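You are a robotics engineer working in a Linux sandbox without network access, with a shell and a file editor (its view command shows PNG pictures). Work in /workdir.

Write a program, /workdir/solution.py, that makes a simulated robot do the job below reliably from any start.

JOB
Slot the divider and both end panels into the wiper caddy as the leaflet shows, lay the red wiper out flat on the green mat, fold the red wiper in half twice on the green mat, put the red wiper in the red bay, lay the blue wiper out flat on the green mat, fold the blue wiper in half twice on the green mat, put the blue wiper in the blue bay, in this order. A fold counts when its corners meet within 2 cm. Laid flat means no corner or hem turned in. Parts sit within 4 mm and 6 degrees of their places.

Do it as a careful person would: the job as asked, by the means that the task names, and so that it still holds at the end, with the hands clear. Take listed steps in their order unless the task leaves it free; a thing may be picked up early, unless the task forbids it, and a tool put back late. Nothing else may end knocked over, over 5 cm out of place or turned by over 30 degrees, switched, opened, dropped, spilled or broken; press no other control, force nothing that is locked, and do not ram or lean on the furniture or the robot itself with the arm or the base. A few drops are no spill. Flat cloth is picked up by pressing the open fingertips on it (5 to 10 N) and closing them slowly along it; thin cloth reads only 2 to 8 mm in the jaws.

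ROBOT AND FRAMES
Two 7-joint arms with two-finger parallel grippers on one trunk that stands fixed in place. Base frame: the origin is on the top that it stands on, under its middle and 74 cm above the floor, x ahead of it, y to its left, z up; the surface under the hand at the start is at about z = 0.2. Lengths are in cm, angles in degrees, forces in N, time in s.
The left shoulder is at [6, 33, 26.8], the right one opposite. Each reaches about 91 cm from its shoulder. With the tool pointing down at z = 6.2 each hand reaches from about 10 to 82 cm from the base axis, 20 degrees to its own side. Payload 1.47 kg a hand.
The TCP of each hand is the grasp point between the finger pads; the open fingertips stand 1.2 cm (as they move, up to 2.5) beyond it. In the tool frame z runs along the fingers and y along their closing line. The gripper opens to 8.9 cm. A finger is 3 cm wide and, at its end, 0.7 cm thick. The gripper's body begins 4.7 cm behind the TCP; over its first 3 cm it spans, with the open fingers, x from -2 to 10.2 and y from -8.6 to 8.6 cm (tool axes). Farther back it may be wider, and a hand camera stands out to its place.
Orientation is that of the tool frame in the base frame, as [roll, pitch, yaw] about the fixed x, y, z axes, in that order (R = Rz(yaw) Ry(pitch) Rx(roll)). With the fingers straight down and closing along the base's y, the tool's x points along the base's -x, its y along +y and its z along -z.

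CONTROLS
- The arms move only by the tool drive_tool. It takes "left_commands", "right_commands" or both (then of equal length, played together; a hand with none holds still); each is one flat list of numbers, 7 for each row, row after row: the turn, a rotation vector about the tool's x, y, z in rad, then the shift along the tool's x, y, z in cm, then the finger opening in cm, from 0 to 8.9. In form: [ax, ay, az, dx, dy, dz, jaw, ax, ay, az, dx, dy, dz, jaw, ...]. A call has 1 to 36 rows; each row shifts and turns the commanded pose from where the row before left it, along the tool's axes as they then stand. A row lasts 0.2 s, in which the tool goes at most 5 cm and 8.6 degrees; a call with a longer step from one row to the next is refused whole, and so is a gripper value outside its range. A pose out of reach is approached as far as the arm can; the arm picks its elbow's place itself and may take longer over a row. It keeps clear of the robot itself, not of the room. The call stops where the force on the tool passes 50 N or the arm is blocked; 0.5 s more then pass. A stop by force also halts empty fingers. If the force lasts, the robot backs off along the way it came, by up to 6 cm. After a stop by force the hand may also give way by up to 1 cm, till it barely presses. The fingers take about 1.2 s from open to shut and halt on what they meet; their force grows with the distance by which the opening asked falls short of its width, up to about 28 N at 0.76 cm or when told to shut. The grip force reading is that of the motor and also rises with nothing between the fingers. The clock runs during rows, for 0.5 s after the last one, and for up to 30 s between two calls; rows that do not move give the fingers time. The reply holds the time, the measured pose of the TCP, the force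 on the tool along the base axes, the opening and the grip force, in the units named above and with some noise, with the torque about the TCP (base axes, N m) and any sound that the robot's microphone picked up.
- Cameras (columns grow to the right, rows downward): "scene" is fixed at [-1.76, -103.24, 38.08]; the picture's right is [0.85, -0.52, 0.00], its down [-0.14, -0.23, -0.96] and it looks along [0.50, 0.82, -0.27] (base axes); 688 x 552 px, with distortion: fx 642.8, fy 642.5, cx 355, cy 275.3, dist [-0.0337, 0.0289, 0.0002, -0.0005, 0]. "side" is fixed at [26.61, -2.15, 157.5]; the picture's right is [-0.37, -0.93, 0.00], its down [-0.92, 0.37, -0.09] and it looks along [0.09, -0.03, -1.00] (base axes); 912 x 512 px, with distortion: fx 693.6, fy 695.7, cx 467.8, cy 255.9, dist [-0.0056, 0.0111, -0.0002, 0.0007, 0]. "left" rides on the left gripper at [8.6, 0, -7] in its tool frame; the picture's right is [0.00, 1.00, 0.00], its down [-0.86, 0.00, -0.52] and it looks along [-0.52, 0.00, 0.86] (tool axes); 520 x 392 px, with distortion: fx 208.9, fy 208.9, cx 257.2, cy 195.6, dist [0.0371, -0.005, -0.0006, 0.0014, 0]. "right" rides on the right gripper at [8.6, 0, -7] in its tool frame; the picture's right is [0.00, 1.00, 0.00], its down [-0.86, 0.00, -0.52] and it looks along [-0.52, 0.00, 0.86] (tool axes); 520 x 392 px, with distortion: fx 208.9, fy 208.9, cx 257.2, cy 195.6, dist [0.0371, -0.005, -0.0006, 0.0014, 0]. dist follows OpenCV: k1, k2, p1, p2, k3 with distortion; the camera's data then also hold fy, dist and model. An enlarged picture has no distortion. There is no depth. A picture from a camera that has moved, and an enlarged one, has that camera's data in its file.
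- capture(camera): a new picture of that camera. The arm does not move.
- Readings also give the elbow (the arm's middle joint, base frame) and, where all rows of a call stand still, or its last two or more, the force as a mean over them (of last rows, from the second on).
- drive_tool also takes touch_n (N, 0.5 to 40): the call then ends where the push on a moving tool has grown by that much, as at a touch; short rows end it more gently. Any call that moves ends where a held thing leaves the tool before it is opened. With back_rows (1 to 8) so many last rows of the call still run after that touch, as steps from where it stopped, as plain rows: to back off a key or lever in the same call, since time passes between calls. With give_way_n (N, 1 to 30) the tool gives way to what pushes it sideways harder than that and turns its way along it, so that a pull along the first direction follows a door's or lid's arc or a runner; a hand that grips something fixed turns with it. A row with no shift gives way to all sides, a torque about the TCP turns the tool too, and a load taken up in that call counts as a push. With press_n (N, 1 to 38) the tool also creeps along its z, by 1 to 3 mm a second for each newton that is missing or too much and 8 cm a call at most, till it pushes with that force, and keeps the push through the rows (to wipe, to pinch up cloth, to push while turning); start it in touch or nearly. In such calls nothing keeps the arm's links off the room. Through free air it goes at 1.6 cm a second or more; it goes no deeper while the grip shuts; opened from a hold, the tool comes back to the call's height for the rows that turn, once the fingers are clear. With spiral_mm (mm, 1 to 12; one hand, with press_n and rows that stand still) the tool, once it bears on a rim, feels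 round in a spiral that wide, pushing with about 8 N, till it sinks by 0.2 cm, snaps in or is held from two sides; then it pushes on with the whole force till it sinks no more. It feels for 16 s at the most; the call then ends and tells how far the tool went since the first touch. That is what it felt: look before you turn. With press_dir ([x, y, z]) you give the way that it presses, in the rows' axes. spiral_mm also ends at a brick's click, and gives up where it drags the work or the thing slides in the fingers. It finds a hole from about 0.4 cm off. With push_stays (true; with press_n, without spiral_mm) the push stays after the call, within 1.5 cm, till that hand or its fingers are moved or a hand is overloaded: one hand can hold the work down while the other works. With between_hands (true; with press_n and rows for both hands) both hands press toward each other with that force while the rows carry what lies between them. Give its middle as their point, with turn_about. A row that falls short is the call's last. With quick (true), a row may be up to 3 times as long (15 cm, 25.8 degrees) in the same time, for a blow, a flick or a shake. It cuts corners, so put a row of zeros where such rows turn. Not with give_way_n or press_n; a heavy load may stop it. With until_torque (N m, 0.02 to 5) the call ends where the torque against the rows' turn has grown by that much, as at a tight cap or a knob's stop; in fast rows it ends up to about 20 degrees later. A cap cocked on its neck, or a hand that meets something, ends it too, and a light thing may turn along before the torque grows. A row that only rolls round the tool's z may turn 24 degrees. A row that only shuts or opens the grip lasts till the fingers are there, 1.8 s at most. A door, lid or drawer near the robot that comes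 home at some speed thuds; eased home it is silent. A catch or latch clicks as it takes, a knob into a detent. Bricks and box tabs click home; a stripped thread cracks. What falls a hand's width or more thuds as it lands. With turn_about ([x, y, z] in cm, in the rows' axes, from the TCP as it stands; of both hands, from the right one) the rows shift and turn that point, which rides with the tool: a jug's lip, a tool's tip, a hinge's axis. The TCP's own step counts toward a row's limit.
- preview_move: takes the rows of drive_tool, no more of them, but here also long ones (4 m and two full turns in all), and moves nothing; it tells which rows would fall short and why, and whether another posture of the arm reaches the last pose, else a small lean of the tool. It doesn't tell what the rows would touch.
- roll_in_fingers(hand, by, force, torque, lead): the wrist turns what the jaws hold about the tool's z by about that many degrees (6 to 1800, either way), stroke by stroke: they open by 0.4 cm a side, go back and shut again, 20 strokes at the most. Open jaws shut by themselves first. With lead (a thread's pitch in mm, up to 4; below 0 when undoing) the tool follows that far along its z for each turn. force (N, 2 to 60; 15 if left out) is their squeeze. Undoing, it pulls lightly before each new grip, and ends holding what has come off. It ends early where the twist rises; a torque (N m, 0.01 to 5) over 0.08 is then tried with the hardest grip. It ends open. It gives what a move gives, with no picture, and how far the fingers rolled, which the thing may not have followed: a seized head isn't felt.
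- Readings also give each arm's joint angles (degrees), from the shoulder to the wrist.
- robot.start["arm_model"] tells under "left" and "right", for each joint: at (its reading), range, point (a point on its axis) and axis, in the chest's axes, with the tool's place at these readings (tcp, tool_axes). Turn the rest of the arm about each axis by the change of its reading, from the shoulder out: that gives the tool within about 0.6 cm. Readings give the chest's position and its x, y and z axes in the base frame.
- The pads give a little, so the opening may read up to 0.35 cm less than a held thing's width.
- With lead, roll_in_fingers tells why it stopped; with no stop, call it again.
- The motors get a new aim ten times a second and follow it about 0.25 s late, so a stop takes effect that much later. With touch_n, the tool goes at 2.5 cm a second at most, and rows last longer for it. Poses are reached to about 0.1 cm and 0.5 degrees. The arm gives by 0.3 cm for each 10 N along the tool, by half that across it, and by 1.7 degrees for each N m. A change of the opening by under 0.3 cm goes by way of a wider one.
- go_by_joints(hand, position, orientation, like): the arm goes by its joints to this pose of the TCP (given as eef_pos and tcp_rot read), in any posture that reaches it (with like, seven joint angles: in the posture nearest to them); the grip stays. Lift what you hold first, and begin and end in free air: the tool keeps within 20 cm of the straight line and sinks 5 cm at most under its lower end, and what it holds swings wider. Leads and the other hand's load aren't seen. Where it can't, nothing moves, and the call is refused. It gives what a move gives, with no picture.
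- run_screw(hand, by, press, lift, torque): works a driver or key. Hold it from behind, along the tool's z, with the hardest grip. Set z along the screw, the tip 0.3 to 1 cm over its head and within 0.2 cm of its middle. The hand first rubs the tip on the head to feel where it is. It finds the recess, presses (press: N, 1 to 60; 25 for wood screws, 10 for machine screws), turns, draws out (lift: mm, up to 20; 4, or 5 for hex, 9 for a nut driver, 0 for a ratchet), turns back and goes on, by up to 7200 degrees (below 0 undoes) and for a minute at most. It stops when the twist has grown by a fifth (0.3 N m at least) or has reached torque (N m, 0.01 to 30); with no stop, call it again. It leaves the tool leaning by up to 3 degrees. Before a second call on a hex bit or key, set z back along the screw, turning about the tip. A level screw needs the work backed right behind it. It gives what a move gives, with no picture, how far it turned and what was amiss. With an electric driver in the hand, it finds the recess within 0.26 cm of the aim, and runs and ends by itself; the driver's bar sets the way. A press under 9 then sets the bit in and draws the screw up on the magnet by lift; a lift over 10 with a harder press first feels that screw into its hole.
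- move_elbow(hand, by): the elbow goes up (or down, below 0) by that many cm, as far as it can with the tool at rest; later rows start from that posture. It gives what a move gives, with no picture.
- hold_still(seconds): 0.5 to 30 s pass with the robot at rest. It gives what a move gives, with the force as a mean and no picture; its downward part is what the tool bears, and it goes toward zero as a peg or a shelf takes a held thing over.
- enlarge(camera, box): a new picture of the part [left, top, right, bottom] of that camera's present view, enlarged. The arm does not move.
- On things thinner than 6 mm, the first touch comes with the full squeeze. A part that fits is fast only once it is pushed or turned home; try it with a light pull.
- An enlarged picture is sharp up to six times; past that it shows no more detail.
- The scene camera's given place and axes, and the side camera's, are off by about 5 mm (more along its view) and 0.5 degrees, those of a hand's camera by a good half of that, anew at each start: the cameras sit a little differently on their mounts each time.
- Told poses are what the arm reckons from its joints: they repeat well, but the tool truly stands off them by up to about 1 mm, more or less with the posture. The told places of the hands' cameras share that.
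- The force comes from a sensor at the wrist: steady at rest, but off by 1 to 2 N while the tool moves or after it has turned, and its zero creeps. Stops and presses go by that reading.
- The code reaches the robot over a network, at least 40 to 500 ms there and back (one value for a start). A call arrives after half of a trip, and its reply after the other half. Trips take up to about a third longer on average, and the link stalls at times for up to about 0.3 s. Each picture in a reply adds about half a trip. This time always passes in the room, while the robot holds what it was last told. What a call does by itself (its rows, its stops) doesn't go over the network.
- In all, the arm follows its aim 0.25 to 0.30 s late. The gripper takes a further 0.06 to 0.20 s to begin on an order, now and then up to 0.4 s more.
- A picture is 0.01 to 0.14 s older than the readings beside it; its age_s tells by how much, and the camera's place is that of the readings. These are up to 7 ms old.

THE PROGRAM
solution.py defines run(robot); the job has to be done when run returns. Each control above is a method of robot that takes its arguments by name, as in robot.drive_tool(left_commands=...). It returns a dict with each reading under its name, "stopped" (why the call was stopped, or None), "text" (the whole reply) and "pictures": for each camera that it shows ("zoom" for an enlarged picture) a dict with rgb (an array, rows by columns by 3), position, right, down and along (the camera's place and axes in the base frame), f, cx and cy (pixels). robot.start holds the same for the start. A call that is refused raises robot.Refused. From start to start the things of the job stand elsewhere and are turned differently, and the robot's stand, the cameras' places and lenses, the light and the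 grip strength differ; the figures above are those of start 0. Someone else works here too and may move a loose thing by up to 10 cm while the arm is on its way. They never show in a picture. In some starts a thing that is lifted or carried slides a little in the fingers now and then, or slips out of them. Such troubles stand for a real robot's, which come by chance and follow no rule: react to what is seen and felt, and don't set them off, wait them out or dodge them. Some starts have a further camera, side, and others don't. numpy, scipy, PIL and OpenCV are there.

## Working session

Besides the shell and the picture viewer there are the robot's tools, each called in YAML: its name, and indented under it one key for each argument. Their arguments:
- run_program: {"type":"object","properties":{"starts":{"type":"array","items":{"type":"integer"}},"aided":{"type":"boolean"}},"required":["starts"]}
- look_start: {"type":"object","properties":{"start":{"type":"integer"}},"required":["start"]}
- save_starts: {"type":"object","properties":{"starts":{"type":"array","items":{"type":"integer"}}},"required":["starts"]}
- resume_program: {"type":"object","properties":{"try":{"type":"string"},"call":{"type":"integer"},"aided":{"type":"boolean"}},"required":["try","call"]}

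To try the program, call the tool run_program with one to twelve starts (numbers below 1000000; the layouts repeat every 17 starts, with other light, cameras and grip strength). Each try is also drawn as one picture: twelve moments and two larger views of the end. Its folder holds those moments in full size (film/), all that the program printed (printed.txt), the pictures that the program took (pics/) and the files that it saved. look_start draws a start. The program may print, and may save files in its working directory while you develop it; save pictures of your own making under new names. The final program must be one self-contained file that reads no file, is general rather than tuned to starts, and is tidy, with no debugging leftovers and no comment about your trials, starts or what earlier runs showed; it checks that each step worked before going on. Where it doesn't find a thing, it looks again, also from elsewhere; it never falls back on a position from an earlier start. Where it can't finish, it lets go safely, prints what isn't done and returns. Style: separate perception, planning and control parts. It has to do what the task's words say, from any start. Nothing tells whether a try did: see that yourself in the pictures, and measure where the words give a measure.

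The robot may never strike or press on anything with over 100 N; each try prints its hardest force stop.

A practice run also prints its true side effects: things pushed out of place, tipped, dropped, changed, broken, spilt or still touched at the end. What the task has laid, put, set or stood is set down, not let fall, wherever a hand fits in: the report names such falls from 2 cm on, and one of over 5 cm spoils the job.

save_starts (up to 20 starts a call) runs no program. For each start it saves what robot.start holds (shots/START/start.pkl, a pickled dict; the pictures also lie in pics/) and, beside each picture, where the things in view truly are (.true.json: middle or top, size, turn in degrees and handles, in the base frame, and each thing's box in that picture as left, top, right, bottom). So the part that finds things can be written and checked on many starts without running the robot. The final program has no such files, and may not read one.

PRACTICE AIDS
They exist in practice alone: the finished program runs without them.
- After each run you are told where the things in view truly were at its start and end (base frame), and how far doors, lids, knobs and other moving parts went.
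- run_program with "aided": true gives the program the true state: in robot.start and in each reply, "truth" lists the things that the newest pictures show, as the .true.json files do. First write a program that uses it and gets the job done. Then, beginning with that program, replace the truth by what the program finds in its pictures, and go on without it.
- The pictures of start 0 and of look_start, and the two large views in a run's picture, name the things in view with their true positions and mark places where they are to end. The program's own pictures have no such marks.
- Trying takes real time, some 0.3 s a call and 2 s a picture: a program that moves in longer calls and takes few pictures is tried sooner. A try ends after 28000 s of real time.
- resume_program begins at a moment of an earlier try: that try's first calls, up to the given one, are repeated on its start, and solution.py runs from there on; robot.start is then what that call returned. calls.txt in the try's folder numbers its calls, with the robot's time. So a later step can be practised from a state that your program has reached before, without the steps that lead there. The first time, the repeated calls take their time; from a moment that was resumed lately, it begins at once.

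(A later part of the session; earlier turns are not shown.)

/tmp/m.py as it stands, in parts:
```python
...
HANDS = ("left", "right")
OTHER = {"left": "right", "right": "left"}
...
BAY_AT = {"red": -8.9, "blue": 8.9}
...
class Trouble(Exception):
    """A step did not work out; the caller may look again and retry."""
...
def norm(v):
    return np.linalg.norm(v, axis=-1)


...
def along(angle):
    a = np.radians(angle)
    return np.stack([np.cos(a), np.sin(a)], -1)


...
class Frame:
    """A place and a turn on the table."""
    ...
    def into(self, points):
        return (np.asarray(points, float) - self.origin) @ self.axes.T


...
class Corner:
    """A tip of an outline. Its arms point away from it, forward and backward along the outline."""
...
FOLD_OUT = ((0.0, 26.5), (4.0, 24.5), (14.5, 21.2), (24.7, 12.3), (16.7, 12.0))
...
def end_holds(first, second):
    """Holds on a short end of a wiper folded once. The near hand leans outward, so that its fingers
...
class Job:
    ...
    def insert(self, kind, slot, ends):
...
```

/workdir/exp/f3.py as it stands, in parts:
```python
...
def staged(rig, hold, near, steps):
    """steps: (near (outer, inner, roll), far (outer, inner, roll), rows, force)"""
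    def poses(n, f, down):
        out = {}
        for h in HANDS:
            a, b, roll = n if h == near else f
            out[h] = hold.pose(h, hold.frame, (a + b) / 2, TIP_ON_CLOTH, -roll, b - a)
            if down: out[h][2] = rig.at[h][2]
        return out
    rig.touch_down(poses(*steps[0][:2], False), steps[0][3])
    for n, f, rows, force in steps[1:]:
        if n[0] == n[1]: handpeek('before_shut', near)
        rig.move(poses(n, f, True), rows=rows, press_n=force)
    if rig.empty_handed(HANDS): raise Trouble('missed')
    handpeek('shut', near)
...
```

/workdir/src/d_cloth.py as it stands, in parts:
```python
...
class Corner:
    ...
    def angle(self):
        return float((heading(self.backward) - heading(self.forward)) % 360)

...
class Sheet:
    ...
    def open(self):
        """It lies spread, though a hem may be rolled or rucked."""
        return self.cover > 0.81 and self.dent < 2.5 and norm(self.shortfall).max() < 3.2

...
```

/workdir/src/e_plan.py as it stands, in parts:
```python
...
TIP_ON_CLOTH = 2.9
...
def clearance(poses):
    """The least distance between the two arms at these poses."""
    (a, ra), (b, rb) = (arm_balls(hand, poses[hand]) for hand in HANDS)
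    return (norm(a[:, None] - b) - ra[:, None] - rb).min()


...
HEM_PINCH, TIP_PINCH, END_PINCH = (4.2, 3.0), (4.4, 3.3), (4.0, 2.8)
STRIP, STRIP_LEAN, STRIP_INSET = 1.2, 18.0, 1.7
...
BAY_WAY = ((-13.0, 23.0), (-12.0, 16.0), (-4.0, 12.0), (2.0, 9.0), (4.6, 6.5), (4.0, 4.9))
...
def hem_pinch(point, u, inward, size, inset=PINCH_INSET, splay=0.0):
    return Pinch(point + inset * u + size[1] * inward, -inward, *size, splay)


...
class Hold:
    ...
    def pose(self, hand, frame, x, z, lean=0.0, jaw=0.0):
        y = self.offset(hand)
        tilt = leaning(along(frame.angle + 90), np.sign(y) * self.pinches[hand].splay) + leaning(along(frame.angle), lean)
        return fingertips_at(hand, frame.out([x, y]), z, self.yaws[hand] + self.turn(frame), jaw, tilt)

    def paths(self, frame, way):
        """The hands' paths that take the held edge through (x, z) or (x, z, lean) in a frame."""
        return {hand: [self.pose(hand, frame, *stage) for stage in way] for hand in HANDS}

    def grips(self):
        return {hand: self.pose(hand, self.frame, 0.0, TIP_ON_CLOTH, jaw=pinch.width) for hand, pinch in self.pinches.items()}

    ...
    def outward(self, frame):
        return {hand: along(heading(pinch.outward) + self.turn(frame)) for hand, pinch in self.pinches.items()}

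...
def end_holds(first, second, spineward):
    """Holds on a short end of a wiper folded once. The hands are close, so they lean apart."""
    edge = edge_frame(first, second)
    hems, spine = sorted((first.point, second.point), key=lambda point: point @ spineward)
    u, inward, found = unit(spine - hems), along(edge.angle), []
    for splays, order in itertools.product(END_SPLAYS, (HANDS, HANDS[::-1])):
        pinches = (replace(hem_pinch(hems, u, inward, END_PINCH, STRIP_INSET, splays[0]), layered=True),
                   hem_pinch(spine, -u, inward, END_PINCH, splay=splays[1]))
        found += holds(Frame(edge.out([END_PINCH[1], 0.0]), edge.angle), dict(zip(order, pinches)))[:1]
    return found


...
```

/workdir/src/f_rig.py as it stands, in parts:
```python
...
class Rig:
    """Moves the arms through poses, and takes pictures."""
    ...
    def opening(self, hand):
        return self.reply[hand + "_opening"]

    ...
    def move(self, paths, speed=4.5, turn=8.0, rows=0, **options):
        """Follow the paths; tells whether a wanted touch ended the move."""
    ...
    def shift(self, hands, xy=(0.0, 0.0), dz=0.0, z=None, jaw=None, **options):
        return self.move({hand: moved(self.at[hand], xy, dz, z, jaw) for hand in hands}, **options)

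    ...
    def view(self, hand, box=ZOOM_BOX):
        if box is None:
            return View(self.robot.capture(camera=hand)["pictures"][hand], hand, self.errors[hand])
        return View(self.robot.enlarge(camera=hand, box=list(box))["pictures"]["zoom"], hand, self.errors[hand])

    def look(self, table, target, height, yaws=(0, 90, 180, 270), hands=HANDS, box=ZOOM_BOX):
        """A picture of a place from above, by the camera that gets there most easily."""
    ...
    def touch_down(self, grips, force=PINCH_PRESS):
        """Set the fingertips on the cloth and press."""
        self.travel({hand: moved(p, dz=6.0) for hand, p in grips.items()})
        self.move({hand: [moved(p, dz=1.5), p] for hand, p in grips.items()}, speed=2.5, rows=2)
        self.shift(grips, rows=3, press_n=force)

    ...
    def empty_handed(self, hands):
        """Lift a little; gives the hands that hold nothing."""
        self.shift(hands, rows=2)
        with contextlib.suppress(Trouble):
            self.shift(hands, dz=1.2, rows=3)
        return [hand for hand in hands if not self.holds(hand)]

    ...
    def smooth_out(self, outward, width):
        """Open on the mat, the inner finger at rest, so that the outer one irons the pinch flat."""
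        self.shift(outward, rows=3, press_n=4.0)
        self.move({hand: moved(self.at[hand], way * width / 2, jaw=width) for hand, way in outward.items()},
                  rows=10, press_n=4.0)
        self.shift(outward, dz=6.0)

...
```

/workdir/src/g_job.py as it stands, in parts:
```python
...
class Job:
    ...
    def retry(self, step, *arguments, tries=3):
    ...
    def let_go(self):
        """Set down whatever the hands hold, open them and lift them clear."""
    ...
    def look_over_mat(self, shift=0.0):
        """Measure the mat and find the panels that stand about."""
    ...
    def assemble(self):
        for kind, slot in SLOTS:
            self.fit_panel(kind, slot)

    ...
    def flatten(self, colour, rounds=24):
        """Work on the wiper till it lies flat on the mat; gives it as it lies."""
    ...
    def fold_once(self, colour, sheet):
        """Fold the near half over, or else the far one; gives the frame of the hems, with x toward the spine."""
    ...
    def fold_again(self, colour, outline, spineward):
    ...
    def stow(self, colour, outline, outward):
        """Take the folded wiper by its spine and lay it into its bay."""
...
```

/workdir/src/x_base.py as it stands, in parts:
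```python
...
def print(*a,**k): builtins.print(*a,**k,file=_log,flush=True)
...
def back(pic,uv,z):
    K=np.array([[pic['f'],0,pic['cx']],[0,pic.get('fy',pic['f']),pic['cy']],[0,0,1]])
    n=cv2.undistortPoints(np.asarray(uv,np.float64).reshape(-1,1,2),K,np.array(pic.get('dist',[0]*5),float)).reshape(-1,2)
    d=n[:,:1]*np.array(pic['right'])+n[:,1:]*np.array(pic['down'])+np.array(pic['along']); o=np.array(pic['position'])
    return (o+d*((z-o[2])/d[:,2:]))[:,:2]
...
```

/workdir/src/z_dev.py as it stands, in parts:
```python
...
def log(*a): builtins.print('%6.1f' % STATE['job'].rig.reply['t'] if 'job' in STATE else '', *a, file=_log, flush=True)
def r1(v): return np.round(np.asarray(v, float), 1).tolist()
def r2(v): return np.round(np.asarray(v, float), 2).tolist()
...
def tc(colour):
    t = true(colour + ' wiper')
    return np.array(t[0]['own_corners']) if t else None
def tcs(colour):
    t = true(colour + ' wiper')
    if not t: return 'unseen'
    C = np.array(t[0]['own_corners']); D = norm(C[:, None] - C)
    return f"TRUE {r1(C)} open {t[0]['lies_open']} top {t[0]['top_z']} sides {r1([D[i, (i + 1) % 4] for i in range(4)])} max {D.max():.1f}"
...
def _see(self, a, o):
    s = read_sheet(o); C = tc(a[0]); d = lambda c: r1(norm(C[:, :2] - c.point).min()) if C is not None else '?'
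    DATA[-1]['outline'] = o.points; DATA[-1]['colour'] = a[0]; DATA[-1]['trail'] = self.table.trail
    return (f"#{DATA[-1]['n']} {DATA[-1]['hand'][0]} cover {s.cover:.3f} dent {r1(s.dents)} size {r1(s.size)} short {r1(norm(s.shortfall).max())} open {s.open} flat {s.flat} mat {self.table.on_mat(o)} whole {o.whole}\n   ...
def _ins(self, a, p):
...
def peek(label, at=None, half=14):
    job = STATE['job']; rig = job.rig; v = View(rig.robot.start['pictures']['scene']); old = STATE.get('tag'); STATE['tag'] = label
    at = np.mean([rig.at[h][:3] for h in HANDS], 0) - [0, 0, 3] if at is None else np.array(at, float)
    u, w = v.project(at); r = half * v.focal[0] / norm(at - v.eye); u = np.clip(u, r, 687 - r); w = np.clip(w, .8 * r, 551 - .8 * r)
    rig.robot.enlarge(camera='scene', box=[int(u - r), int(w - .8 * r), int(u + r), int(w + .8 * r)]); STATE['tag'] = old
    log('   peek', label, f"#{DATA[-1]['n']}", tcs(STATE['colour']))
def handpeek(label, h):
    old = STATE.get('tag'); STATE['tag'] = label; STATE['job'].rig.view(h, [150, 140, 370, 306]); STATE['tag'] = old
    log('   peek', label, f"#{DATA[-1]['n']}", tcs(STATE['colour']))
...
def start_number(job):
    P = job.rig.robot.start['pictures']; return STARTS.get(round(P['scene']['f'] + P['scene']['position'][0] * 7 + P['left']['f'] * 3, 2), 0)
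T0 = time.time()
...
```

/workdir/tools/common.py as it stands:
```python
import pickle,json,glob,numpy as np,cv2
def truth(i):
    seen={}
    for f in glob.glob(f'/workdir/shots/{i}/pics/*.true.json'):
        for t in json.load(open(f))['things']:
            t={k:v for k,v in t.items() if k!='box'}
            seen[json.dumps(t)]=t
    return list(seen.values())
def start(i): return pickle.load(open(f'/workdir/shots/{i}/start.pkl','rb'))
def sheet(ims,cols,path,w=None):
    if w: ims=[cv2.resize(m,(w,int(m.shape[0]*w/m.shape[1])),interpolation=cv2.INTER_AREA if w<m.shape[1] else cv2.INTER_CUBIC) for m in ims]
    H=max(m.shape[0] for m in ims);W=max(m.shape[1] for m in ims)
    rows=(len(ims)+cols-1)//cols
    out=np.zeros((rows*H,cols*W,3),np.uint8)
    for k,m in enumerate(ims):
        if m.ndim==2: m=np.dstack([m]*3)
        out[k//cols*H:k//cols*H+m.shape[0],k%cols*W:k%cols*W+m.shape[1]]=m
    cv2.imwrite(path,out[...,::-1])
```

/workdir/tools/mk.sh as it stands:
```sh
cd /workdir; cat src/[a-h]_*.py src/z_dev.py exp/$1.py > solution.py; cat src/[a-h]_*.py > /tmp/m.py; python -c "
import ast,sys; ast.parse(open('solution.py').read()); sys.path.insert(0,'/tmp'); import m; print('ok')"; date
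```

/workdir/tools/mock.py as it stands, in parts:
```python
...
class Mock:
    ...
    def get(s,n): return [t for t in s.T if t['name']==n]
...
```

```bash
cd /workdir; cat > exp/f4.py <<'EOF'
class Probed(Exception): pass
def gaps(colour):
    C = tc(colour)
    if C is None: return '?'
    D = norm(C[:, None] - C); return f"GAPS {r1(sorted(D[np.triu_indices(4, 1)]))}"
def staged(rig, hold, near, steps):
    def poses(n, f, down):
        out = {}
        for h in HANDS:
            a, b, roll = n if h == near else f
            out[h] = hold.pose(h, hold.frame, (a + b) / 2, TIP_ON_CLOTH, -roll, b - a)
            if down: out[h][2] = rig.at[h][2]
        return out
    rig.touch_down(poses(*steps[0][:2], False), steps[0][3])
    for n, f, rows, force in steps[1:]:
        if n[0] == n[1]: handpeek('before_shut', near)
        rig.move(poses(n, f, True), rows=rows, press_n=force)
    if rig.empty_handed(HANDS): raise Trouble('missed')
_take = Job.take_end
def take_end(self, hold):
    rig = self.rig
    log('   hold', hold.frame.angle.__round__(), {h: (r1(p.place), p.splay, p.layered, round(hold.yaws[h])) for h, p in hold.pinches.items()}, 'clear', r1(clearance(hold.grips())))
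    if STATE['fold'] == 1: return _take(self, hold)
    near = max(HANDS, key=lambda h: hold.pinches[h].layered); d = END_PINCH[1]; F = (.8, 4.8, 0); S = (4.8, 4.8, 0); v = STATE['v']
    steps = {'V1': [((-.7, 4.8, -4), F, 0, 5), ((.9, 6.4, -4), F, 5, 5), ((.9, 6.4, 1.5), F, 4, 7), ((3.0, 5.6, 1.5), (2.8, 4.8, 0), 9, 7), ((4.8, 4.8, 2), S, 10, 7)],
             'V2': [((.6, 4.8, 0), F, 0, 7), ((2.8, 4.8, 0), (2.8, 4.8, 0), 9, 7), ((4.8, 4.8, 0), S, 9, 7)],
             'V3': [((-.6, 4.8, 3.2), F, 0, 7), ((2.4, 4.8, 5), (2.8, 4.8, 0), 12, 7), ((4.8, 4.8, 6), S, 10, 7)],
             'V5': [((-.8, 3.8, 4.5), F, 0, 9), ((1.6, 4.2, 6), (2.8, 4.8, 0), 12, 9), ((4.4, 4.4, 6), S, 10, 7)]}[v]
    staged(rig, hold, near, [((n[0] - d, n[1] - d, n[2]), (f[0] - d, f[1] - d, f[2]), r, F) for n, f, r, F in steps])
    rig.shift(HANDS, z=8.0, speed=2.0); rig.shift(HANDS, rows=2)
    old, STATE['tag'] = STATE['tag'], 'lifted'; rig.view(near, [130, 120, 390, 316]); STATE['tag'] = old
    C = tc(STATE['colour'])
    if C is not None:
        C = C[np.argsort(norm(C[:, :2] - rig.at[near][:2]))[:2]]
        log('  LIFT', v, f"#{DATA[-1]['n']}", 'hem', r2(rig.opening(near)), 'spine', r2(rig.opening(OTHER[near])), 'corners', r1(np.c_[hold.frame.into(C[:, :2]), C[:, 2]]), 'gap', r1(norm(C[0] - C[1])))
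    if STATE.get('probe'):
        rig.move(hold.paths(hold.frame, [(2.0, 3.4)]), speed=1.5)
        rig.smooth_out(hold.outward(hold.frame), 4.4)
        raise Probed()
Job.take_end = take_end
_hang = Job.hang
def hang(self, hold, *a):
    _hang(self, hold, *a)
    if STATE.get('fold') == 2: peek('hang', np.mean([self.rig.at[h][:3] for h in HANDS], 0) - [0, 0, 13], 20)
Job.hang = hang
_mv = Rig.move
def _move(s, paths, *a, **k):
    r = _mv(s, paths, *a, **k)
    if STATE.get('tag') == 'stow' and k.get('speed') in (2.0, 1.2):
        h = next(iter(paths)); handpeek('stow_h', h); log('     ', gaps(STATE['colour']))
        if k.get('speed') == 2.0 and 'turn' not in k: peek('stow_s', s.at[h][:3] - [0, 0, 8], 11)
    return r
Rig.move = _move
def closeup(job, colour, o, label):
    STATE['tag'] = label; v = job.rig.look(job.table, o.middle, 26 if label != 'fold1' else 30, job.table.mat.frame.angle + np.arange(0, 360, 90)); STATE['tag'] = None
    log('RESULT', label, STATE['v'], f"#{DATA[-1]['n']}", gaps(colour), 'box', r1(sorted(cv2.minAreaRect(np.float32(o.points))[1])), 'area', round(o.area), tcs(colour))
def late(limit): return time.time() - T0 > limit
def one(job, colour, v, probes):
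    global STRIP, STRIP_INSET, END_SPLAYS
    STATE['fold'] = 0; STATE['v'] = v; STRIP = 1.2 if v == 'V2' else 0.0
    sheet = job.flatten(colour, 16)
    STATE['fold'] = 1; first = job.fold_once(colour, sheet); o = job.see_wiper(colour); closeup(job, colour, o, 'fold1')
    STATE['fold'] = 2
    for k, w in enumerate([*probes, v]):
        STATE['v'], STATE['probe'] = w, k < len(probes)
        STRIP_INSET, END_SPLAYS = (1.7, ((18.0, 2.0), (18.0, 8.0), (14.0, 4.0))) if w == 'V2' else (2.0, ((8.0, 8.0), (12.0, 4.0), (4.0, 12.0), (12.0, 12.0)))
        try: end = job.fold_again(colour, o, along(first.angle))
        except Probed: pass
        o = job.see_wiper(colour)
        if STATE['probe']: log('RESULT probe', w, f"#{DATA[-1]['n']}", gaps(colour), tcs(colour))
    closeup(job, colour, o, 'fold2')
    job.stow(colour, o, along(end.angle))
    STATE['tag'] = 'bay'; job.rig.look(job.table, job.table.caddy.out([BAY_AT[colour], 0]), 28); log('RESULT bay', BAY_WAY[0], f"#{DATA[-1]['n']}", gaps(colour), tcs(colour))
def experiment(job):
    global BAY_WAY
    n = [0, 1, 2, 3, 4, 5, 6, 7, 9, 12, 14, 16].index(start_number(job))
    job.retry(job.survey); job.assemble(); job.look_over_mat()
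    for k, colour in enumerate(('red', 'blue')):
        if late(1250): return
        STATE['colour'] = colour
        v = ['V1', 'V2', 'V3'][(n + k) % 3]
        probes = {'V1': ['V3', 'V5'], 'V2': ['V5', 'V1'], 'V3': ['V1', 'V5']}[v] if (n + k) % 2 else []
        if (n // 3 + k) % 2: BAY_WAY = ((-7.0, 23.0), (-7.0, 16.0), (-5.0, 13.0), (2.0, 8.0), (4.6, 6.0), (4.0, 4.9))
        else: BAY_WAY = ((-13.0, 23.0), (-12.0, 16.0), (-4.0, 12.0), (2.0, 9.0), (4.6, 6.5), (4.0, 4.9))
        log('VARIANT', colour, v, probes, BAY_WAY[0])
        for attempt in range(2):
            try: one(job, colour, v, probes); break
            except Trouble as e:
                log('  GIVEN UP', e); job.let_go()
                if late(1500): return
_see2 = Job.see_wiper
def see_wiper(self, colour):
    if late(2350) and STATE.get('fold') == 0: raise TimeoutError
    return _see2(self, colour)
Job.see_wiper = see_wiper
EOF
sh tools/mk.sh f4; for s in 0 7 9 1; do python tools/mock.py $s | grep -vE "preview|peek|^\s+unseen|^\s+\?" | sed -n '/VARIANT/,$p' | cut -c1-210 | grep -E "TROUBLE|Error|hold|RESULT|unwork|end;|File|GIVEN" | head -24; echo; done
```

```text
ok
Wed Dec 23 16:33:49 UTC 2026
 200.2       unworkable 9.3 [('l', 2, 'T', [33.1, 4.4, 18.0, -64.1]), ('l', 3, 'T', [36.2, 8.7, 30.0, -84.2])]
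 200.2       unworkable 9.3 [('l', 2, 'T', [33.1, 4.4, 18.0, -64.1]), ('l', 3, 'T', [36.2, 8.7, 30.0, -84.2])]
 200.2       unworkable 1.4 []
 200.2       unworkable 1.4 [('r', 0, 'T', [43.9, -16.9, 2.9, 22.1]), ('r', 1, 'T', [43.9, -16.9, 7.0, 22.1])]
 200.2       unworkable 9.3 [('l', 2, 'T', [33.1, 4.4, 18.0, -64.1]), ('l', 3, 'T', [36.2, 8.7, 30.0, -84.2])]
 200.2       unworkable 9.3 [('l', 2, 'T', [33.1, 4.4, 18.0, -64.1]), ('l', 3, 'T', [36.2, 8.7, 30.0, -84.2])]
 200.2       unworkable 1.4 []
 200.2       unworkable 1.4 [('r', 0, 'T', [43.9, -16.9, 2.9, 22.1]), ('r', 1, 'T', [43.9, -16.9, 7.0, 22.1])]
 200.2       unworkable 9.3 [('l', 2, 'T', [33.1, 4.4, 18.0, -64.1]), ('l', 3, 'T', [36.2, 8.7, 30.0, -84.2])]
 200.2       unworkable 9.3 [('l', 2, 'T', [33.1, 4.4, 18.0, -64.1]), ('l', 3, 'T', [36.2, 8.7, 30.0, -84.2])]
 200.2       unworkable 1.4 []
 200.2       unworkable 1.4 [('r', 0, 'T', [43.9, -16.9, 2.9, 22.1]), ('r', 1, 'T', [43.9, -16.9, 7.0, 22.1])]
 200.2       unworkable 9.3 [('l', 2, 'T', [33.1, 4.4, 18.0, -64.1]), ('l', 3, 'T', [36.2, 8.7, 30.0, -84.2])]
 200.2       unworkable 9.3 [('l', 2, 'T', [33.1, 4.4, 18.0, -64.1]), ('l', 3, 'T', [36.2, 8.7, 30.0, -84.2])]
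 200.2       unworkable 1.4 []
 200.2       unworkable 1.4 [('r', 0, 'T', [43.9, -16.9, 2.9, 22.1]), ('r', 1, 'T', [43.9, -16.9, 7.0, 22.1])]
 200.2       unworkable 9.6 [('r', 2, 'T', [33.1, -8.1, 18.0, 63.9]), ('r', 3, 'T', [36.2, -12.2, 30.0, 84.0])]
 200.2       unworkable 1.5 []
 200.2       unworkable 9.6 [('l', 0, 'T', [43.9, 13.2, 2.9, -22.9]), ('l', 1, 'T', [43.9, 13.2, 7.0, -22.9])]
 200.2       unworkable 1.5 [('l', 0, 'T', [43.9, 13.2, 2.9, -22.9]), ('l', 1, 'T', [43.9, 13.2, 7.0, -22.9])]
 200.2       unworkable 9.6 [('r', 2, 'T', [33.1, -8.1, 18.0, 63.9]), ('r', 3, 'T', [36.2, -12.2, 30.0, 84.0])]
 200.2       unworkable 1.5 []
 200.2       unworkable 9.6 [('l', 0, 'T', [43.9, 13.2, 2.9, -22.9]), ('l', 1, 'T', [43.9, 13.2, 7.0, -22.9])]
 200.2       unworkable 1.5 [('l', 0, 'T', [43.9, 13.2, 2.9, -22.9]), ('l', 1, 'T', [43.9, 13.2, 7.0, -22.9])]

 211.6       unworkable 7.6 [('l', 2, 'T', [29.4, -5.7, 18.0, -64.1]), ('l', 3, 'T', [32.5, -1.5, 30.0, -84.2])]
 211.6       unworkable 7.6 [('l', 2, 'T', [29.4, -5.7, 18.0, -64.1]), ('l', 3, 'T', [32.5, -1.5, 30.0, -84.2])]
 211.6       unworkable 1.5 []
 211.6       unworkable 1.5 [('r', 0, 'T', [40.2, -27.1, 2.9, 22.1]), ('r', 1, 'T', [40.2, -27.1, 7.0, 22.1])]
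 211.6       unworkable 7.6 [('l', 2, 'T', [29.4, -5.7, 18.0, -64.1]), ('l', 3, 'T', [32.5, -1.5, 30.0, -84.2])]
 211.6       unworkable 7.6 [('l', 2, 'T', [29.4, -5.7, 18.0, -64.1]), ('l', 3, 'T', [32.5, -1.5, 30.0, -84.2])]
 211.6       unworkable 1.5 []
 211.6       unworkable 1.5 [('r', 0, 'T', [40.2, -27.1, 2.9, 22.1]), ('r', 1, 'T', [40.2, -27.1, 7.0, 22.1])]
 211.6       unworkable 7.6 [('l', 2, 'T', [29.4, -5.7, 18.0, -64.1]), ('l', 3, 'T', [32.5, -1.5, 30.0, -84.2])]
 211.6       unworkable 7.6 [('l', 2, 'T', [29.4, -5.7, 18.0, -64.1]), ('l', 3, 'T', [32.5, -1.5, 30.0, -84.2])]
 211.6       unworkable 1.5 []
 211.6       unworkable 1.5 [('r', 0, 'T', [40.2, -27.1, 2.9, 22.1]), ('r', 1, 'T', [40.2, -27.1, 7.0, 22.1])]
 211.6       unworkable 7.6 [('l', 2, 'T', [29.4, -5.7, 18.0, -64.1]), ('l', 3, 'T', [32.5, -1.5, 30.0, -84.2])]
 211.6       unworkable 7.6 [('l', 2, 'T', [29.4, -5.7, 18.0, -64.1]), ('l', 3, 'T', [32.5, -1.5, 30.0, -84.2])]
 211.6       unworkable 1.5 []
 211.6       unworkable 1.5 [('r', 0, 'T', [40.2, -27.1, 2.9, 22.1]), ('r', 1, 'T', [40.2, -27.1, 7.0, 22.1])]
 211.6       unworkable 9.7 [('r', 0, 'T', [26.7, -12.9, 2.9, 43.7]), ('r', 1, 'T', [26.7, -12.9, 7.0, 43.7])]
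 211.6       unworkable 1.6 []
 211.6       unworkable 9.7 [('r', 0, 'T', [26.7, -12.9, 2.9, 43.7]), ('r', 1, 'T', [26.7, -12.9, 7.0, 43.7])]
 211.6       unworkable 1.6 []
 211.6       unworkable 9.7 [('r', 0, 'T', [26.7, -12.9, 2.9, 43.7]), ('r', 1, 'T', [26.7, -12.9, 7.0, 43.7])]
 211.6       unworkable 1.6 []
 211.6       unworkable 9.7 [('r', 0, 'T', [26.7, -12.9, 2.9, 43.7]), ('r', 1, 'T', [26.7, -12.9, 7.0, 43.7])]
 211.6       unworkable 1.6 []

 212.0       unworkable 7.6 [('l', 2, 'T', [29.4, -5.7, 18.0, -64.1]), ('l', 3, 'T', [32.5, -1.5, 30.0, -84.2])]
 212.0       unworkable 7.6 [('l', 2, 'T', [29.4, -5.7, 18.0, -64.1]), ('l', 3, 'T', [32.5, -1.5, 30.0, -84.2])]
 212.0       unworkable 1.5 []
 212.0       unworkable 1.5 [('r', 0, 'T', [40.2, -27.1, 2.9, 22.1]), ('r', 1, 'T', [40.2, -27.1, 7.0, 22.1])]
 212.0       unworkable 7.6 [('l', 2, 'T', [29.4, -5.7, 18.0, -64.1]), ('l', 3, 'T', [32.5, -1.5, 30.0, -84.2])]
 212.0       unworkable 7.6 [('l', 2, 'T', [29.4, -5.7, 18.0, -64.1]), ('l', 3, 'T', [32.5, -1.5, 30.0, -84.2])]
 212.0       unworkable 1.5 []
 212.0       unworkable 1.5 [('r', 0, 'T', [40.2, -27.1, 2.9, 22.1]), ('r', 1, 'T', [40.2, -27.1, 7.0, 22.1])]
 212.0       unworkable 7.6 [('l', 2, 'T', [29.4, -5.7, 18.0, -64.1]), ('l', 3, 'T', [32.5, -1.5, 30.0, -84.2])]
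 212.0       unworkable 7.6 [('l', 2, 'T', [29.4, -5.7, 18.0, -64.1]), ('l', 3, 'T', [32.5, -1.5, 30.0, -84.2])]
 212.0       unworkable 1.5 []
 212.0       unworkable 1.5 [('r', 0, 'T', [40.2, -27.1, 2.9, 22.1]), ('r', 1, 'T', [40.2, -27.1, 7.0, 22.1])]
 212.0       unworkable 7.6 [('l', 2, 'T', [29.4, -5.7, 18.0, -64.1]), ('l', 3, 'T', [32.5, -1.5, 30.0, -84.2])]
 212.0       unworkable 7.6 [('l', 2, 'T', [29.4, -5.7, 18.0, -64.1]), ('l', 3, 'T', [32.5, -1.5, 30.0, -84.2])]
 212.0       unworkable 1.5 []
 212.0       unworkable 1.5 [('r', 0, 'T', [40.2, -27.1, 2.9, 22.1]), ('r', 1, 'T', [40.2, -27.1, 7.0, 22.1])]
 212.0       unworkable 9.7 [('r', 0, 'T', [26.7, -12.9, 2.9, 43.7]), ('r', 1, 'T', [26.7, -12.9, 7.0, 43.7])]
 212.0       unworkable 1.6 []
 212.0       unworkable 9.7 [('r', 0, 'T', [26.7, -12.9, 2.9, 43.7]), ('r', 1, 'T', [26.7, -12.9, 7.0, 43.7])]
 212.0       unworkable 1.6 []
 212.0       unworkable 9.7 [('r', 0, 'T', [26.7, -12.9, 2.9, 43.7]), ('r', 1, 'T', [26.7, -12.9, 7.0, 43.7])]
 212.0       unworkable 1.6 []
 212.0       unworkable 9.7 [('r', 0, 'T', [26.7, -12.9, 2.9, 43.7]), ('r', 1, 'T', [26.7, -12.9, 7.0, 43.7])]
 212.0       unworkable 1.6 []

 325.2       unworkable 11.9 [('l', 0, 'LR', [46.8, 37.9, 2.9, 269.5])]
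 325.2       unworkable 7.6 [('l', 0, 'LR', [46.8, 37.9, 2.9, 269.5])]
 325.2       unworkable 7.6 [('l', 0, 'LR', [46.8, 37.9, 2.9, 89.5])]
 325.2       unworkable -0.4 [('l', 0, 'LR', [46.8, 37.9, 2.9, 89.5])]
 325.2       unworkable 11.3 [('l', 0, 'LR', [46.8, 37.9, 2.9, 269.5])]
 325.2       unworkable 7.6 [('l', 0, 'LR', [46.8, 37.9, 2.9, 269.5])]
 325.2       unworkable 7.6 [('l', 0, 'LR', [46.8, 37.9, 2.9, 89.5])]
 325.2       unworkable -0.4 [('l', 0, 'LR', [46.8, 37.9, 2.9, 89.5])]
 325.2       unworkable 11.9 [('l', 0, 'LR', [46.8, 37.9, 2.9, 269.5])]
 325.2       unworkable 7.6 [('l', 0, 'LR', [46.8, 37.9, 2.9, 269.5])]
 325.2       unworkable 7.6 [('l', 0, 'LR', [46.8, 37.9, 2.9, 89.5])]
 325.2       unworkable -0.4 [('l', 0, 'LR', [46.8, 37.9, 2.9, 89.5])]
 325.2       unworkable 12.1 [('l', 0, 'LR', [46.8, 37.9, 2.9, 269.5])]
 325.2       unworkable 7.6 [('l', 0, 'LR', [46.8, 37.9, 2.9, 269.5])]
 325.2       unworkable 7.6 [('l', 0, 'LR', [46.8, 37.9, 2.9, 89.5])]
 325.2       unworkable -0.4 [('l', 0, 'LR', [46.8, 37.9, 2.9, 89.5])]
 325.2       unworkable 2.0 [('l', 0, 'LR', [48.0, 15.1, 2.9, 180.0]), ('l', 1, 'LR', [48.0, 15.1, 7.0, 180.0])]
 325.2       unworkable 2.0 [('l', 0, 'LR', [48.0, 15.1, 2.9, 180.0]), ('l', 1, 'LR', [48.0, 15.1, 7.0, 180.0])]
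 325.2       unworkable 2.0 [('r', 3, 'T', [36.0, 15.1, 30.0, 90.0]), ('r', 4, 'T', [18.3, 15.0, 30.1, 90.0])]
 325.2       unworkable -2.9 []
 325.2       unworkable 5.8 [('l', 2, 'T', [29.0, 28.0, 18.0, -45.0]), ('l', 3, 'T', [35.9, 36.5, 30.0, -90.0])]
 325.2       unworkable 5.2 [('l', 2, 'T', [29.0, 28.0, 18.0, -45.0]), ('l', 3, 'T', [35.9, 36.5, 30.0, -90.0])]
 325.2       unworkable 5.2 [('r', 0, 'LR', [48.0, 15.1, 2.9, -180.0]), ('r', 1, 'LR', [48.0, 15.1, 7.0, -180.0])]
 325.2       unworkable -2.9 []
```

```bash
cd /workdir; cat > tools/mockf.sh <<'EOF'
for s in "$@"; do echo "== $s"; python tools/mock.py $s | awk '/> flatten/{f=1} /> fold_once/{f=0} !(f && /unworkable/)' | sed -n '/VARIANT/,$p' | cut -c1-170 | grep -E "TROUBLE|Error|hold|RESULT|unwork|end;|File|GIVEN|> (fold|stow)" | sed -E 's/ +/ /g; s/, /,/g' | head -${N:-22}; done
EOF
sh tools/mockf.sh 0 7 1
```

```text
== 0
 304.2 > fold_once red
 304.2 hold 0 {'left': ([25.9,10.3],0.0,False,270),'right': ([25.9,-13.7],0.0,False,-270)} clear 13.6
 349.0 RESULT fold1 V1 #34 ? box [13.9,27.6] area 382 unseen
 349.0 > fold_again red
 349.0 unworkable 0.3 []
 349.0 unworkable -0.8 []
 349.0 unworkable -0.8 []
 349.0 unworkable 0.3 []
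 349.0 unworkable 0.6 []
 349.0 unworkable -0.6 []
 349.0 unworkable 0.1 []
 349.0 unworkable -0.9 []
 349.0 unworkable -0.6 []
 349.0 unworkable 0.5 []
 349.0 unworkable -0.9 []
 349.0 unworkable 0.1 []
 349.0 hold 270 {'left': ([30.9,9.3],12.0,True,0),'right': ([41.0,9.2],12.0,False,-180)} clear 3.9
 404.4 RESULT fold2 V1 #42 ? box [13.9,13.9] area 191 unseen
 404.4 > stow red
 432.0 RESULT bay (-13.0,23.0) #47 ? unseen
 605.4 > fold_once blue
 605.4 hold 0 {'left': ([25.9,10.3],0.0,False,270),'right': ([25.9,-13.7],0.0,False,-270)} clear 13.6
== 7
 318.4 > fold_once red
 318.4 hold 180 {'left': ([43.7,0.2],0.0,False,270),'right': ([43.7,-23.8],0.0,False,-270)} clear 13.6
 363.6 RESULT fold1 V2 #34 ? box [14.0,27.6] area 382 unseen
 363.6 > fold_again red
 363.6 unworkable 1.3 []
 363.6 unworkable 0.0 []
 363.6 unworkable 2.3 []
 363.6 unworkable -1.7 []
 363.6 unworkable 1.1 []
 363.6 unworkable -0.2 []
 363.6 unworkable 1.4 []
 363.6 unworkable 0.2 []
 363.6 unworkable 2.0 []
 363.6 unworkable -2.1 []
 363.6 unworkable -1.5 []
 363.6 hold 270 {'left': ([37.1,-0.9],12.0,True,180),'right': ([27.0,-0.8],12.0,False,0)} clear 3.9
 399.8 RESULT probe V5 #38 ? unseen
 399.8 > fold_again red
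 399.8 unworkable 1.2 []
 399.8 unworkable 0.0 []
 399.8 unworkable 2.3 []
 399.8 unworkable -1.7 []
== 1
 404.8 > fold_once red
 404.8 unworkable 12.4 [('r',0,'R',[25.6,13.9,2.9,-270.0])]
 404.8 hold 0 {'left': ([25.6,37.9],0.0,False,270),'right': ([25.6,13.9],0.0,False,-90)} clear 7.6
 444.6 RESULT fold1 V2 #42 ? box [13.9,27.5] area 381 unseen
 444.6 > fold_again red
 444.6 unworkable 2.1 []
 444.6 unworkable -1.5 []
 444.6 unworkable 2.2 []
 444.6 unworkable -1.4 []
 444.6 unworkable 1.9 []
 444.6 unworkable -1.7 []
 444.6 hold 90 {'left': ([31.1,14.7],12.0,True,0),'right': ([41.2,14.7],12.0,False,-180)} clear 3.9
 480.6 RESULT probe V5 #46 ? unseen
 480.6 > fold_again red
 480.6 unworkable 2.1 []
 480.6 unworkable -1.5 []
 480.6 unworkable 2.2 []
 480.6 unworkable -1.4 []
 480.6 unworkable 1.9 []
 480.6 unworkable -1.7 []
 480.6 hold 90 {'left': ([31.0,14.6],12.0,True,0),'right': ([41.0,14.7],12.0,False,-180)} clear 3.8
 514.4 RESULT probe V1 #50 ? unseen
```

```bash
cd /workdir; cat > /tmp/q5.py <<'EOF'
import sys; sys.path.insert(0,'/tmp')
import m, numpy as np
from m import *
for x0 in (25, 29):
  for sp in ((8,8),(10,10),(12,12),(16,8),(8,16),(18,6),(18,10),(20,4),(14,14),(4,20)):
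    m.END_SPLAYS=(sp,); m.STRIP_INSET=2.0; out=[]
    for y in (-15,0,15,30):
        c=lambda p: Corner(0,np.array(p,float),None,None,0)
        best=[]
        for h in m.end_holds(c([x0+13.75,y]),c([x0,y]),np.array([1.,0])):
            f=Frame(np.array([x0+6.9,y]),-90); P=h.paths(f,((0,30),)+FOLD_OUT+((9,3.4),)); G=h.grips()
            ok=all(abs(norm(p[4:6])-h.pinches[k].splay)<.5 for k,p in G.items())
            best.append((round(min(clearance({k:([G[k]]+P[k])[i] for k in HANDS}) for i in range(8)),1) if ok else None))
        out.append(best)
    print(x0,sp,out)
EOF
python /tmp/q5.py | sed 's/np.float64//g; s/[()]//g'
```

```text
25 8, 8 [[-2.0, 1.2], [-0.7, 2.1], [1.4, -0.7], [None, -2.0]]
25 10, 10 [[-0.4, 2.2], [0.7, 3.4], [2.7, 0.4], [None, -0.8]]
25 12, 12 [[1.2, 2.2], [2.2, 3.8], [3.8, 1.4], [None, 0.4]]
25 16, 8 [[1.5, 1.6], [2.5, 3.8], [3.8, 1.9], [None, 0.1]]
25 8, 16 [[0.8, 3.1], [1.9, 3.8], [3.7, 0.9], [None, -0.3]]
25 18, 6 [[1.6, 0.8], [2.7, 3.8], [3.8, 2.1], [None, 0.4]]
25 18, 10 [[3.1, 1.9], [4.0, 4.0], [4.0, 3.1], [None, 1.5]]
25 20, 4 [[1.7, 0.3], [2.8, 2.5], [3.8, 2.4], [None, 0.8]]
25 14, 14 [[2.5, 2.6], [3.8, 4.0], [4.0, 2.5], [None, 0.8]]
25 4, 20 [[0.2, 3.8], [1.6, 3.8], [3.4, 0.4], [None, -0.8]]
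29 8, 8 [[-2.6, 2.4], [-1.3, 1.3], [0.6, -1.4], [None, -2.7]]
29 10, 10 [[-1.0, 3.2], [0.1, 2.6], [1.9, -0.7], [None, -1.2]]
29 12, 12 [[0.2, 3.8], [1.6, 3.8], [3.3, 0.2], [None, -0.7]]
29 16, 8 [[0.7, 3.6], [1.9, 3.8], [3.6, 0.7], [None, -0.0]]
29 8, 16 [[-0.3, 3.8], [1.3, 3.5], [3.0, -0.3], [None, -1.0]]
29 18, 6 [[1.0, 2.8], [2.1, 3.8], [3.8, 1.0], [None, 0.3]]
29 18, 10 [[1.8, 3.7], [3.5, 4.0], [4.0, 1.8], [None, 1.3]]
29 20, 4 [[1.1, 2.1], [2.2, 3.8], [3.8, 1.2], [None, -0.2]]
29 14, 14 [[1.3, 4.0], [3.1, 4.0], [4.0, 1.3], [None, 0.6]]
29 4, 20 [[-0.7, 3.8], [1.0, 3.3], [2.6, -0.7], [None, -1.6]]
```

```bash
cd /workdir; python - <<'EOF'
s=open('exp/f4.py').read()
s=s.replace("(1.7, ((18.0, 2.0), (18.0, 8.0), (14.0, 4.0))) if w == 'V2' else (2.0, ((8.0, 8.0), (12.0, 4.0), (4.0, 12.0), (12.0, 12.0)))","(1.7, ((18.0, 6.0), (18.0, 12.0), (14.0, 15.0))) if w == 'V2' else (2.1, ((12.0, 12.0), (16.0, 9.0), (8.0, 17.0), (15.0, 15.0), (4.0, 21.0)))")
open('exp/f4.py','w').write(s)
s=open('src/e_plan.py').read()
s=s.replace("hem_pinch(spine, -u, inward, END_PINCH, splay=splays[1]))","hem_pinch(spine, -u, inward, END_PINCH, 2.1, splays[1]))")
open('src/e_plan.py','w').write(s)
EOF
sh tools/mk.sh f4; for s in 0 7 9 1; do N=200 sh tools/mockf.sh $s | grep -vE "unworkable [-0-9.]+ \[\]|> |RESULT" | head -12; done
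```

```text
ok
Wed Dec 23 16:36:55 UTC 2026
== 0
 304.2 hold 0 {'left': ([25.9,10.3],0.0,False,270),'right': ([25.9,-13.7],0.0,False,-270)} clear 13.6
 349.0 hold 270 {'left': ([31.0,9.3],12.0,True,0),'right': ([40.7,9.2],12.0,False,-180)} clear 3.5
 605.4 hold 0 {'left': ([25.9,10.3],0.0,False,270),'right': ([25.9,-13.7],0.0,False,-270)} clear 13.6
 650.2 hold 270 {'left': ([30.9,9.2],12.0,True,0),'right': ([40.7,9.2],12.0,False,-180)} clear 3.6
 686.2 hold 270 {'left': ([31.1,9.1],12.0,True,0),'right': ([40.6,9.1],12.0,False,-180)} clear 3.4
 720.8 hold 270 {'left': ([30.6,9.1],18.0,True,0),'right': ([40.6,9.1],6.0,False,-180)} clear 3.8
 794.4 end; real 9
== 7
 318.4 hold 180 {'left': ([43.7,0.2],0.0,False,270),'right': ([43.7,-23.8],0.0,False,-270)} clear 13.6
 363.6 hold 270 {'left': ([37.0,-0.9],12.0,True,180),'right': ([27.3,-0.8],12.0,False,0)} clear 3.5
 399.8 hold 270 {'left': ([37.0,-1.0],12.0,True,180),'right': ([27.4,-1.0],12.0,False,0)} clear 3.5
 435.8 unworkable 3.0 [('l',0,'LR',[38.1,-1.0,3.1,179.6])]
 435.8 unworkable 2.3 [('r',0,'LR',[38.1,-1.0,3.1,-180.4])]
 435.8 hold 90 {'left': ([37.2,-23.0],18.0,True,180),'right': ([27.2,-22.9],6.0,False,0)} clear 3.8
 693.4 hold 180 {'left': ([43.8,0.2],0.0,False,270),'right': ([43.8,-23.9],0.0,False,-270)} clear 13.6
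 738.6 hold 270 {'left': ([37.0,-0.9],12.0,True,180),'right': ([27.3,-0.8],12.0,False,0)} clear 3.6
 822.4 end; real 11
== 9
 318.8 hold 180 {'left': ([43.7,0.2],0.0,False,270),'right': ([43.7,-23.8],0.0,False,-270)} clear 13.6
 364.0 hold 270 {'left': ([37.0,-0.9],12.0,True,180),'right': ([27.3,-0.8],12.0,False,0)} clear 3.5
 626.0 hold 180 {'left': ([43.7,0.2],0.0,False,270),'right': ([43.7,-23.9],0.0,False,-270)} clear 13.6
 671.2 hold 270 {'left': ([37.0,-0.9],12.0,True,180),'right': ([27.3,-0.8],12.0,False,0)} clear 3.6
 707.4 hold 269 {'left': ([37.0,-1.0],12.0,True,179),'right': ([27.4,-0.9],12.0,False,-1)} clear 3.4
 741.0 hold 270 {'left': ([37.0,-1.0],12.0,True,180),'right': ([27.4,-0.9],12.0,False,0)} clear 3.4
 823.0 end; real 12
== 1
 404.8 unworkable 12.4 [('r',0,'R',[25.6,13.9,2.9,-270.0])]
 404.8 hold 0 {'left': ([25.6,37.9],0.0,False,270),'right': ([25.6,13.9],0.0,False,-90)} clear 7.6
 444.6 hold 90 {'left': ([31.2,14.7],12.0,True,0),'right': ([40.9,14.7],12.0,False,-180)} clear 3.5
 480.6 hold 90 {'left': ([31.1,14.6],12.0,True,0),'right': ([40.7,14.7],12.0,False,-180)} clear 3.4
 514.4 hold 90 {'left': ([30.7,14.6],18.0,True,0),'right': ([40.7,14.6],6.0,False,-180)} clear 3.8
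 818.8 unworkable 12.4 [('r',0,'R',[25.6,13.9,2.9,-270.0])]
 818.8 hold 0 {'left': ([25.6,37.9],0.0,False,270),'right': ([25.6,13.9],0.0,False,-90)} clear 7.6
 858.6 hold 90 {'left': ([31.2,14.7],12.0,True,0),'right': ([40.9,14.7],12.0,False,-180)} clear 3.5
 937.4 end; real 14
```

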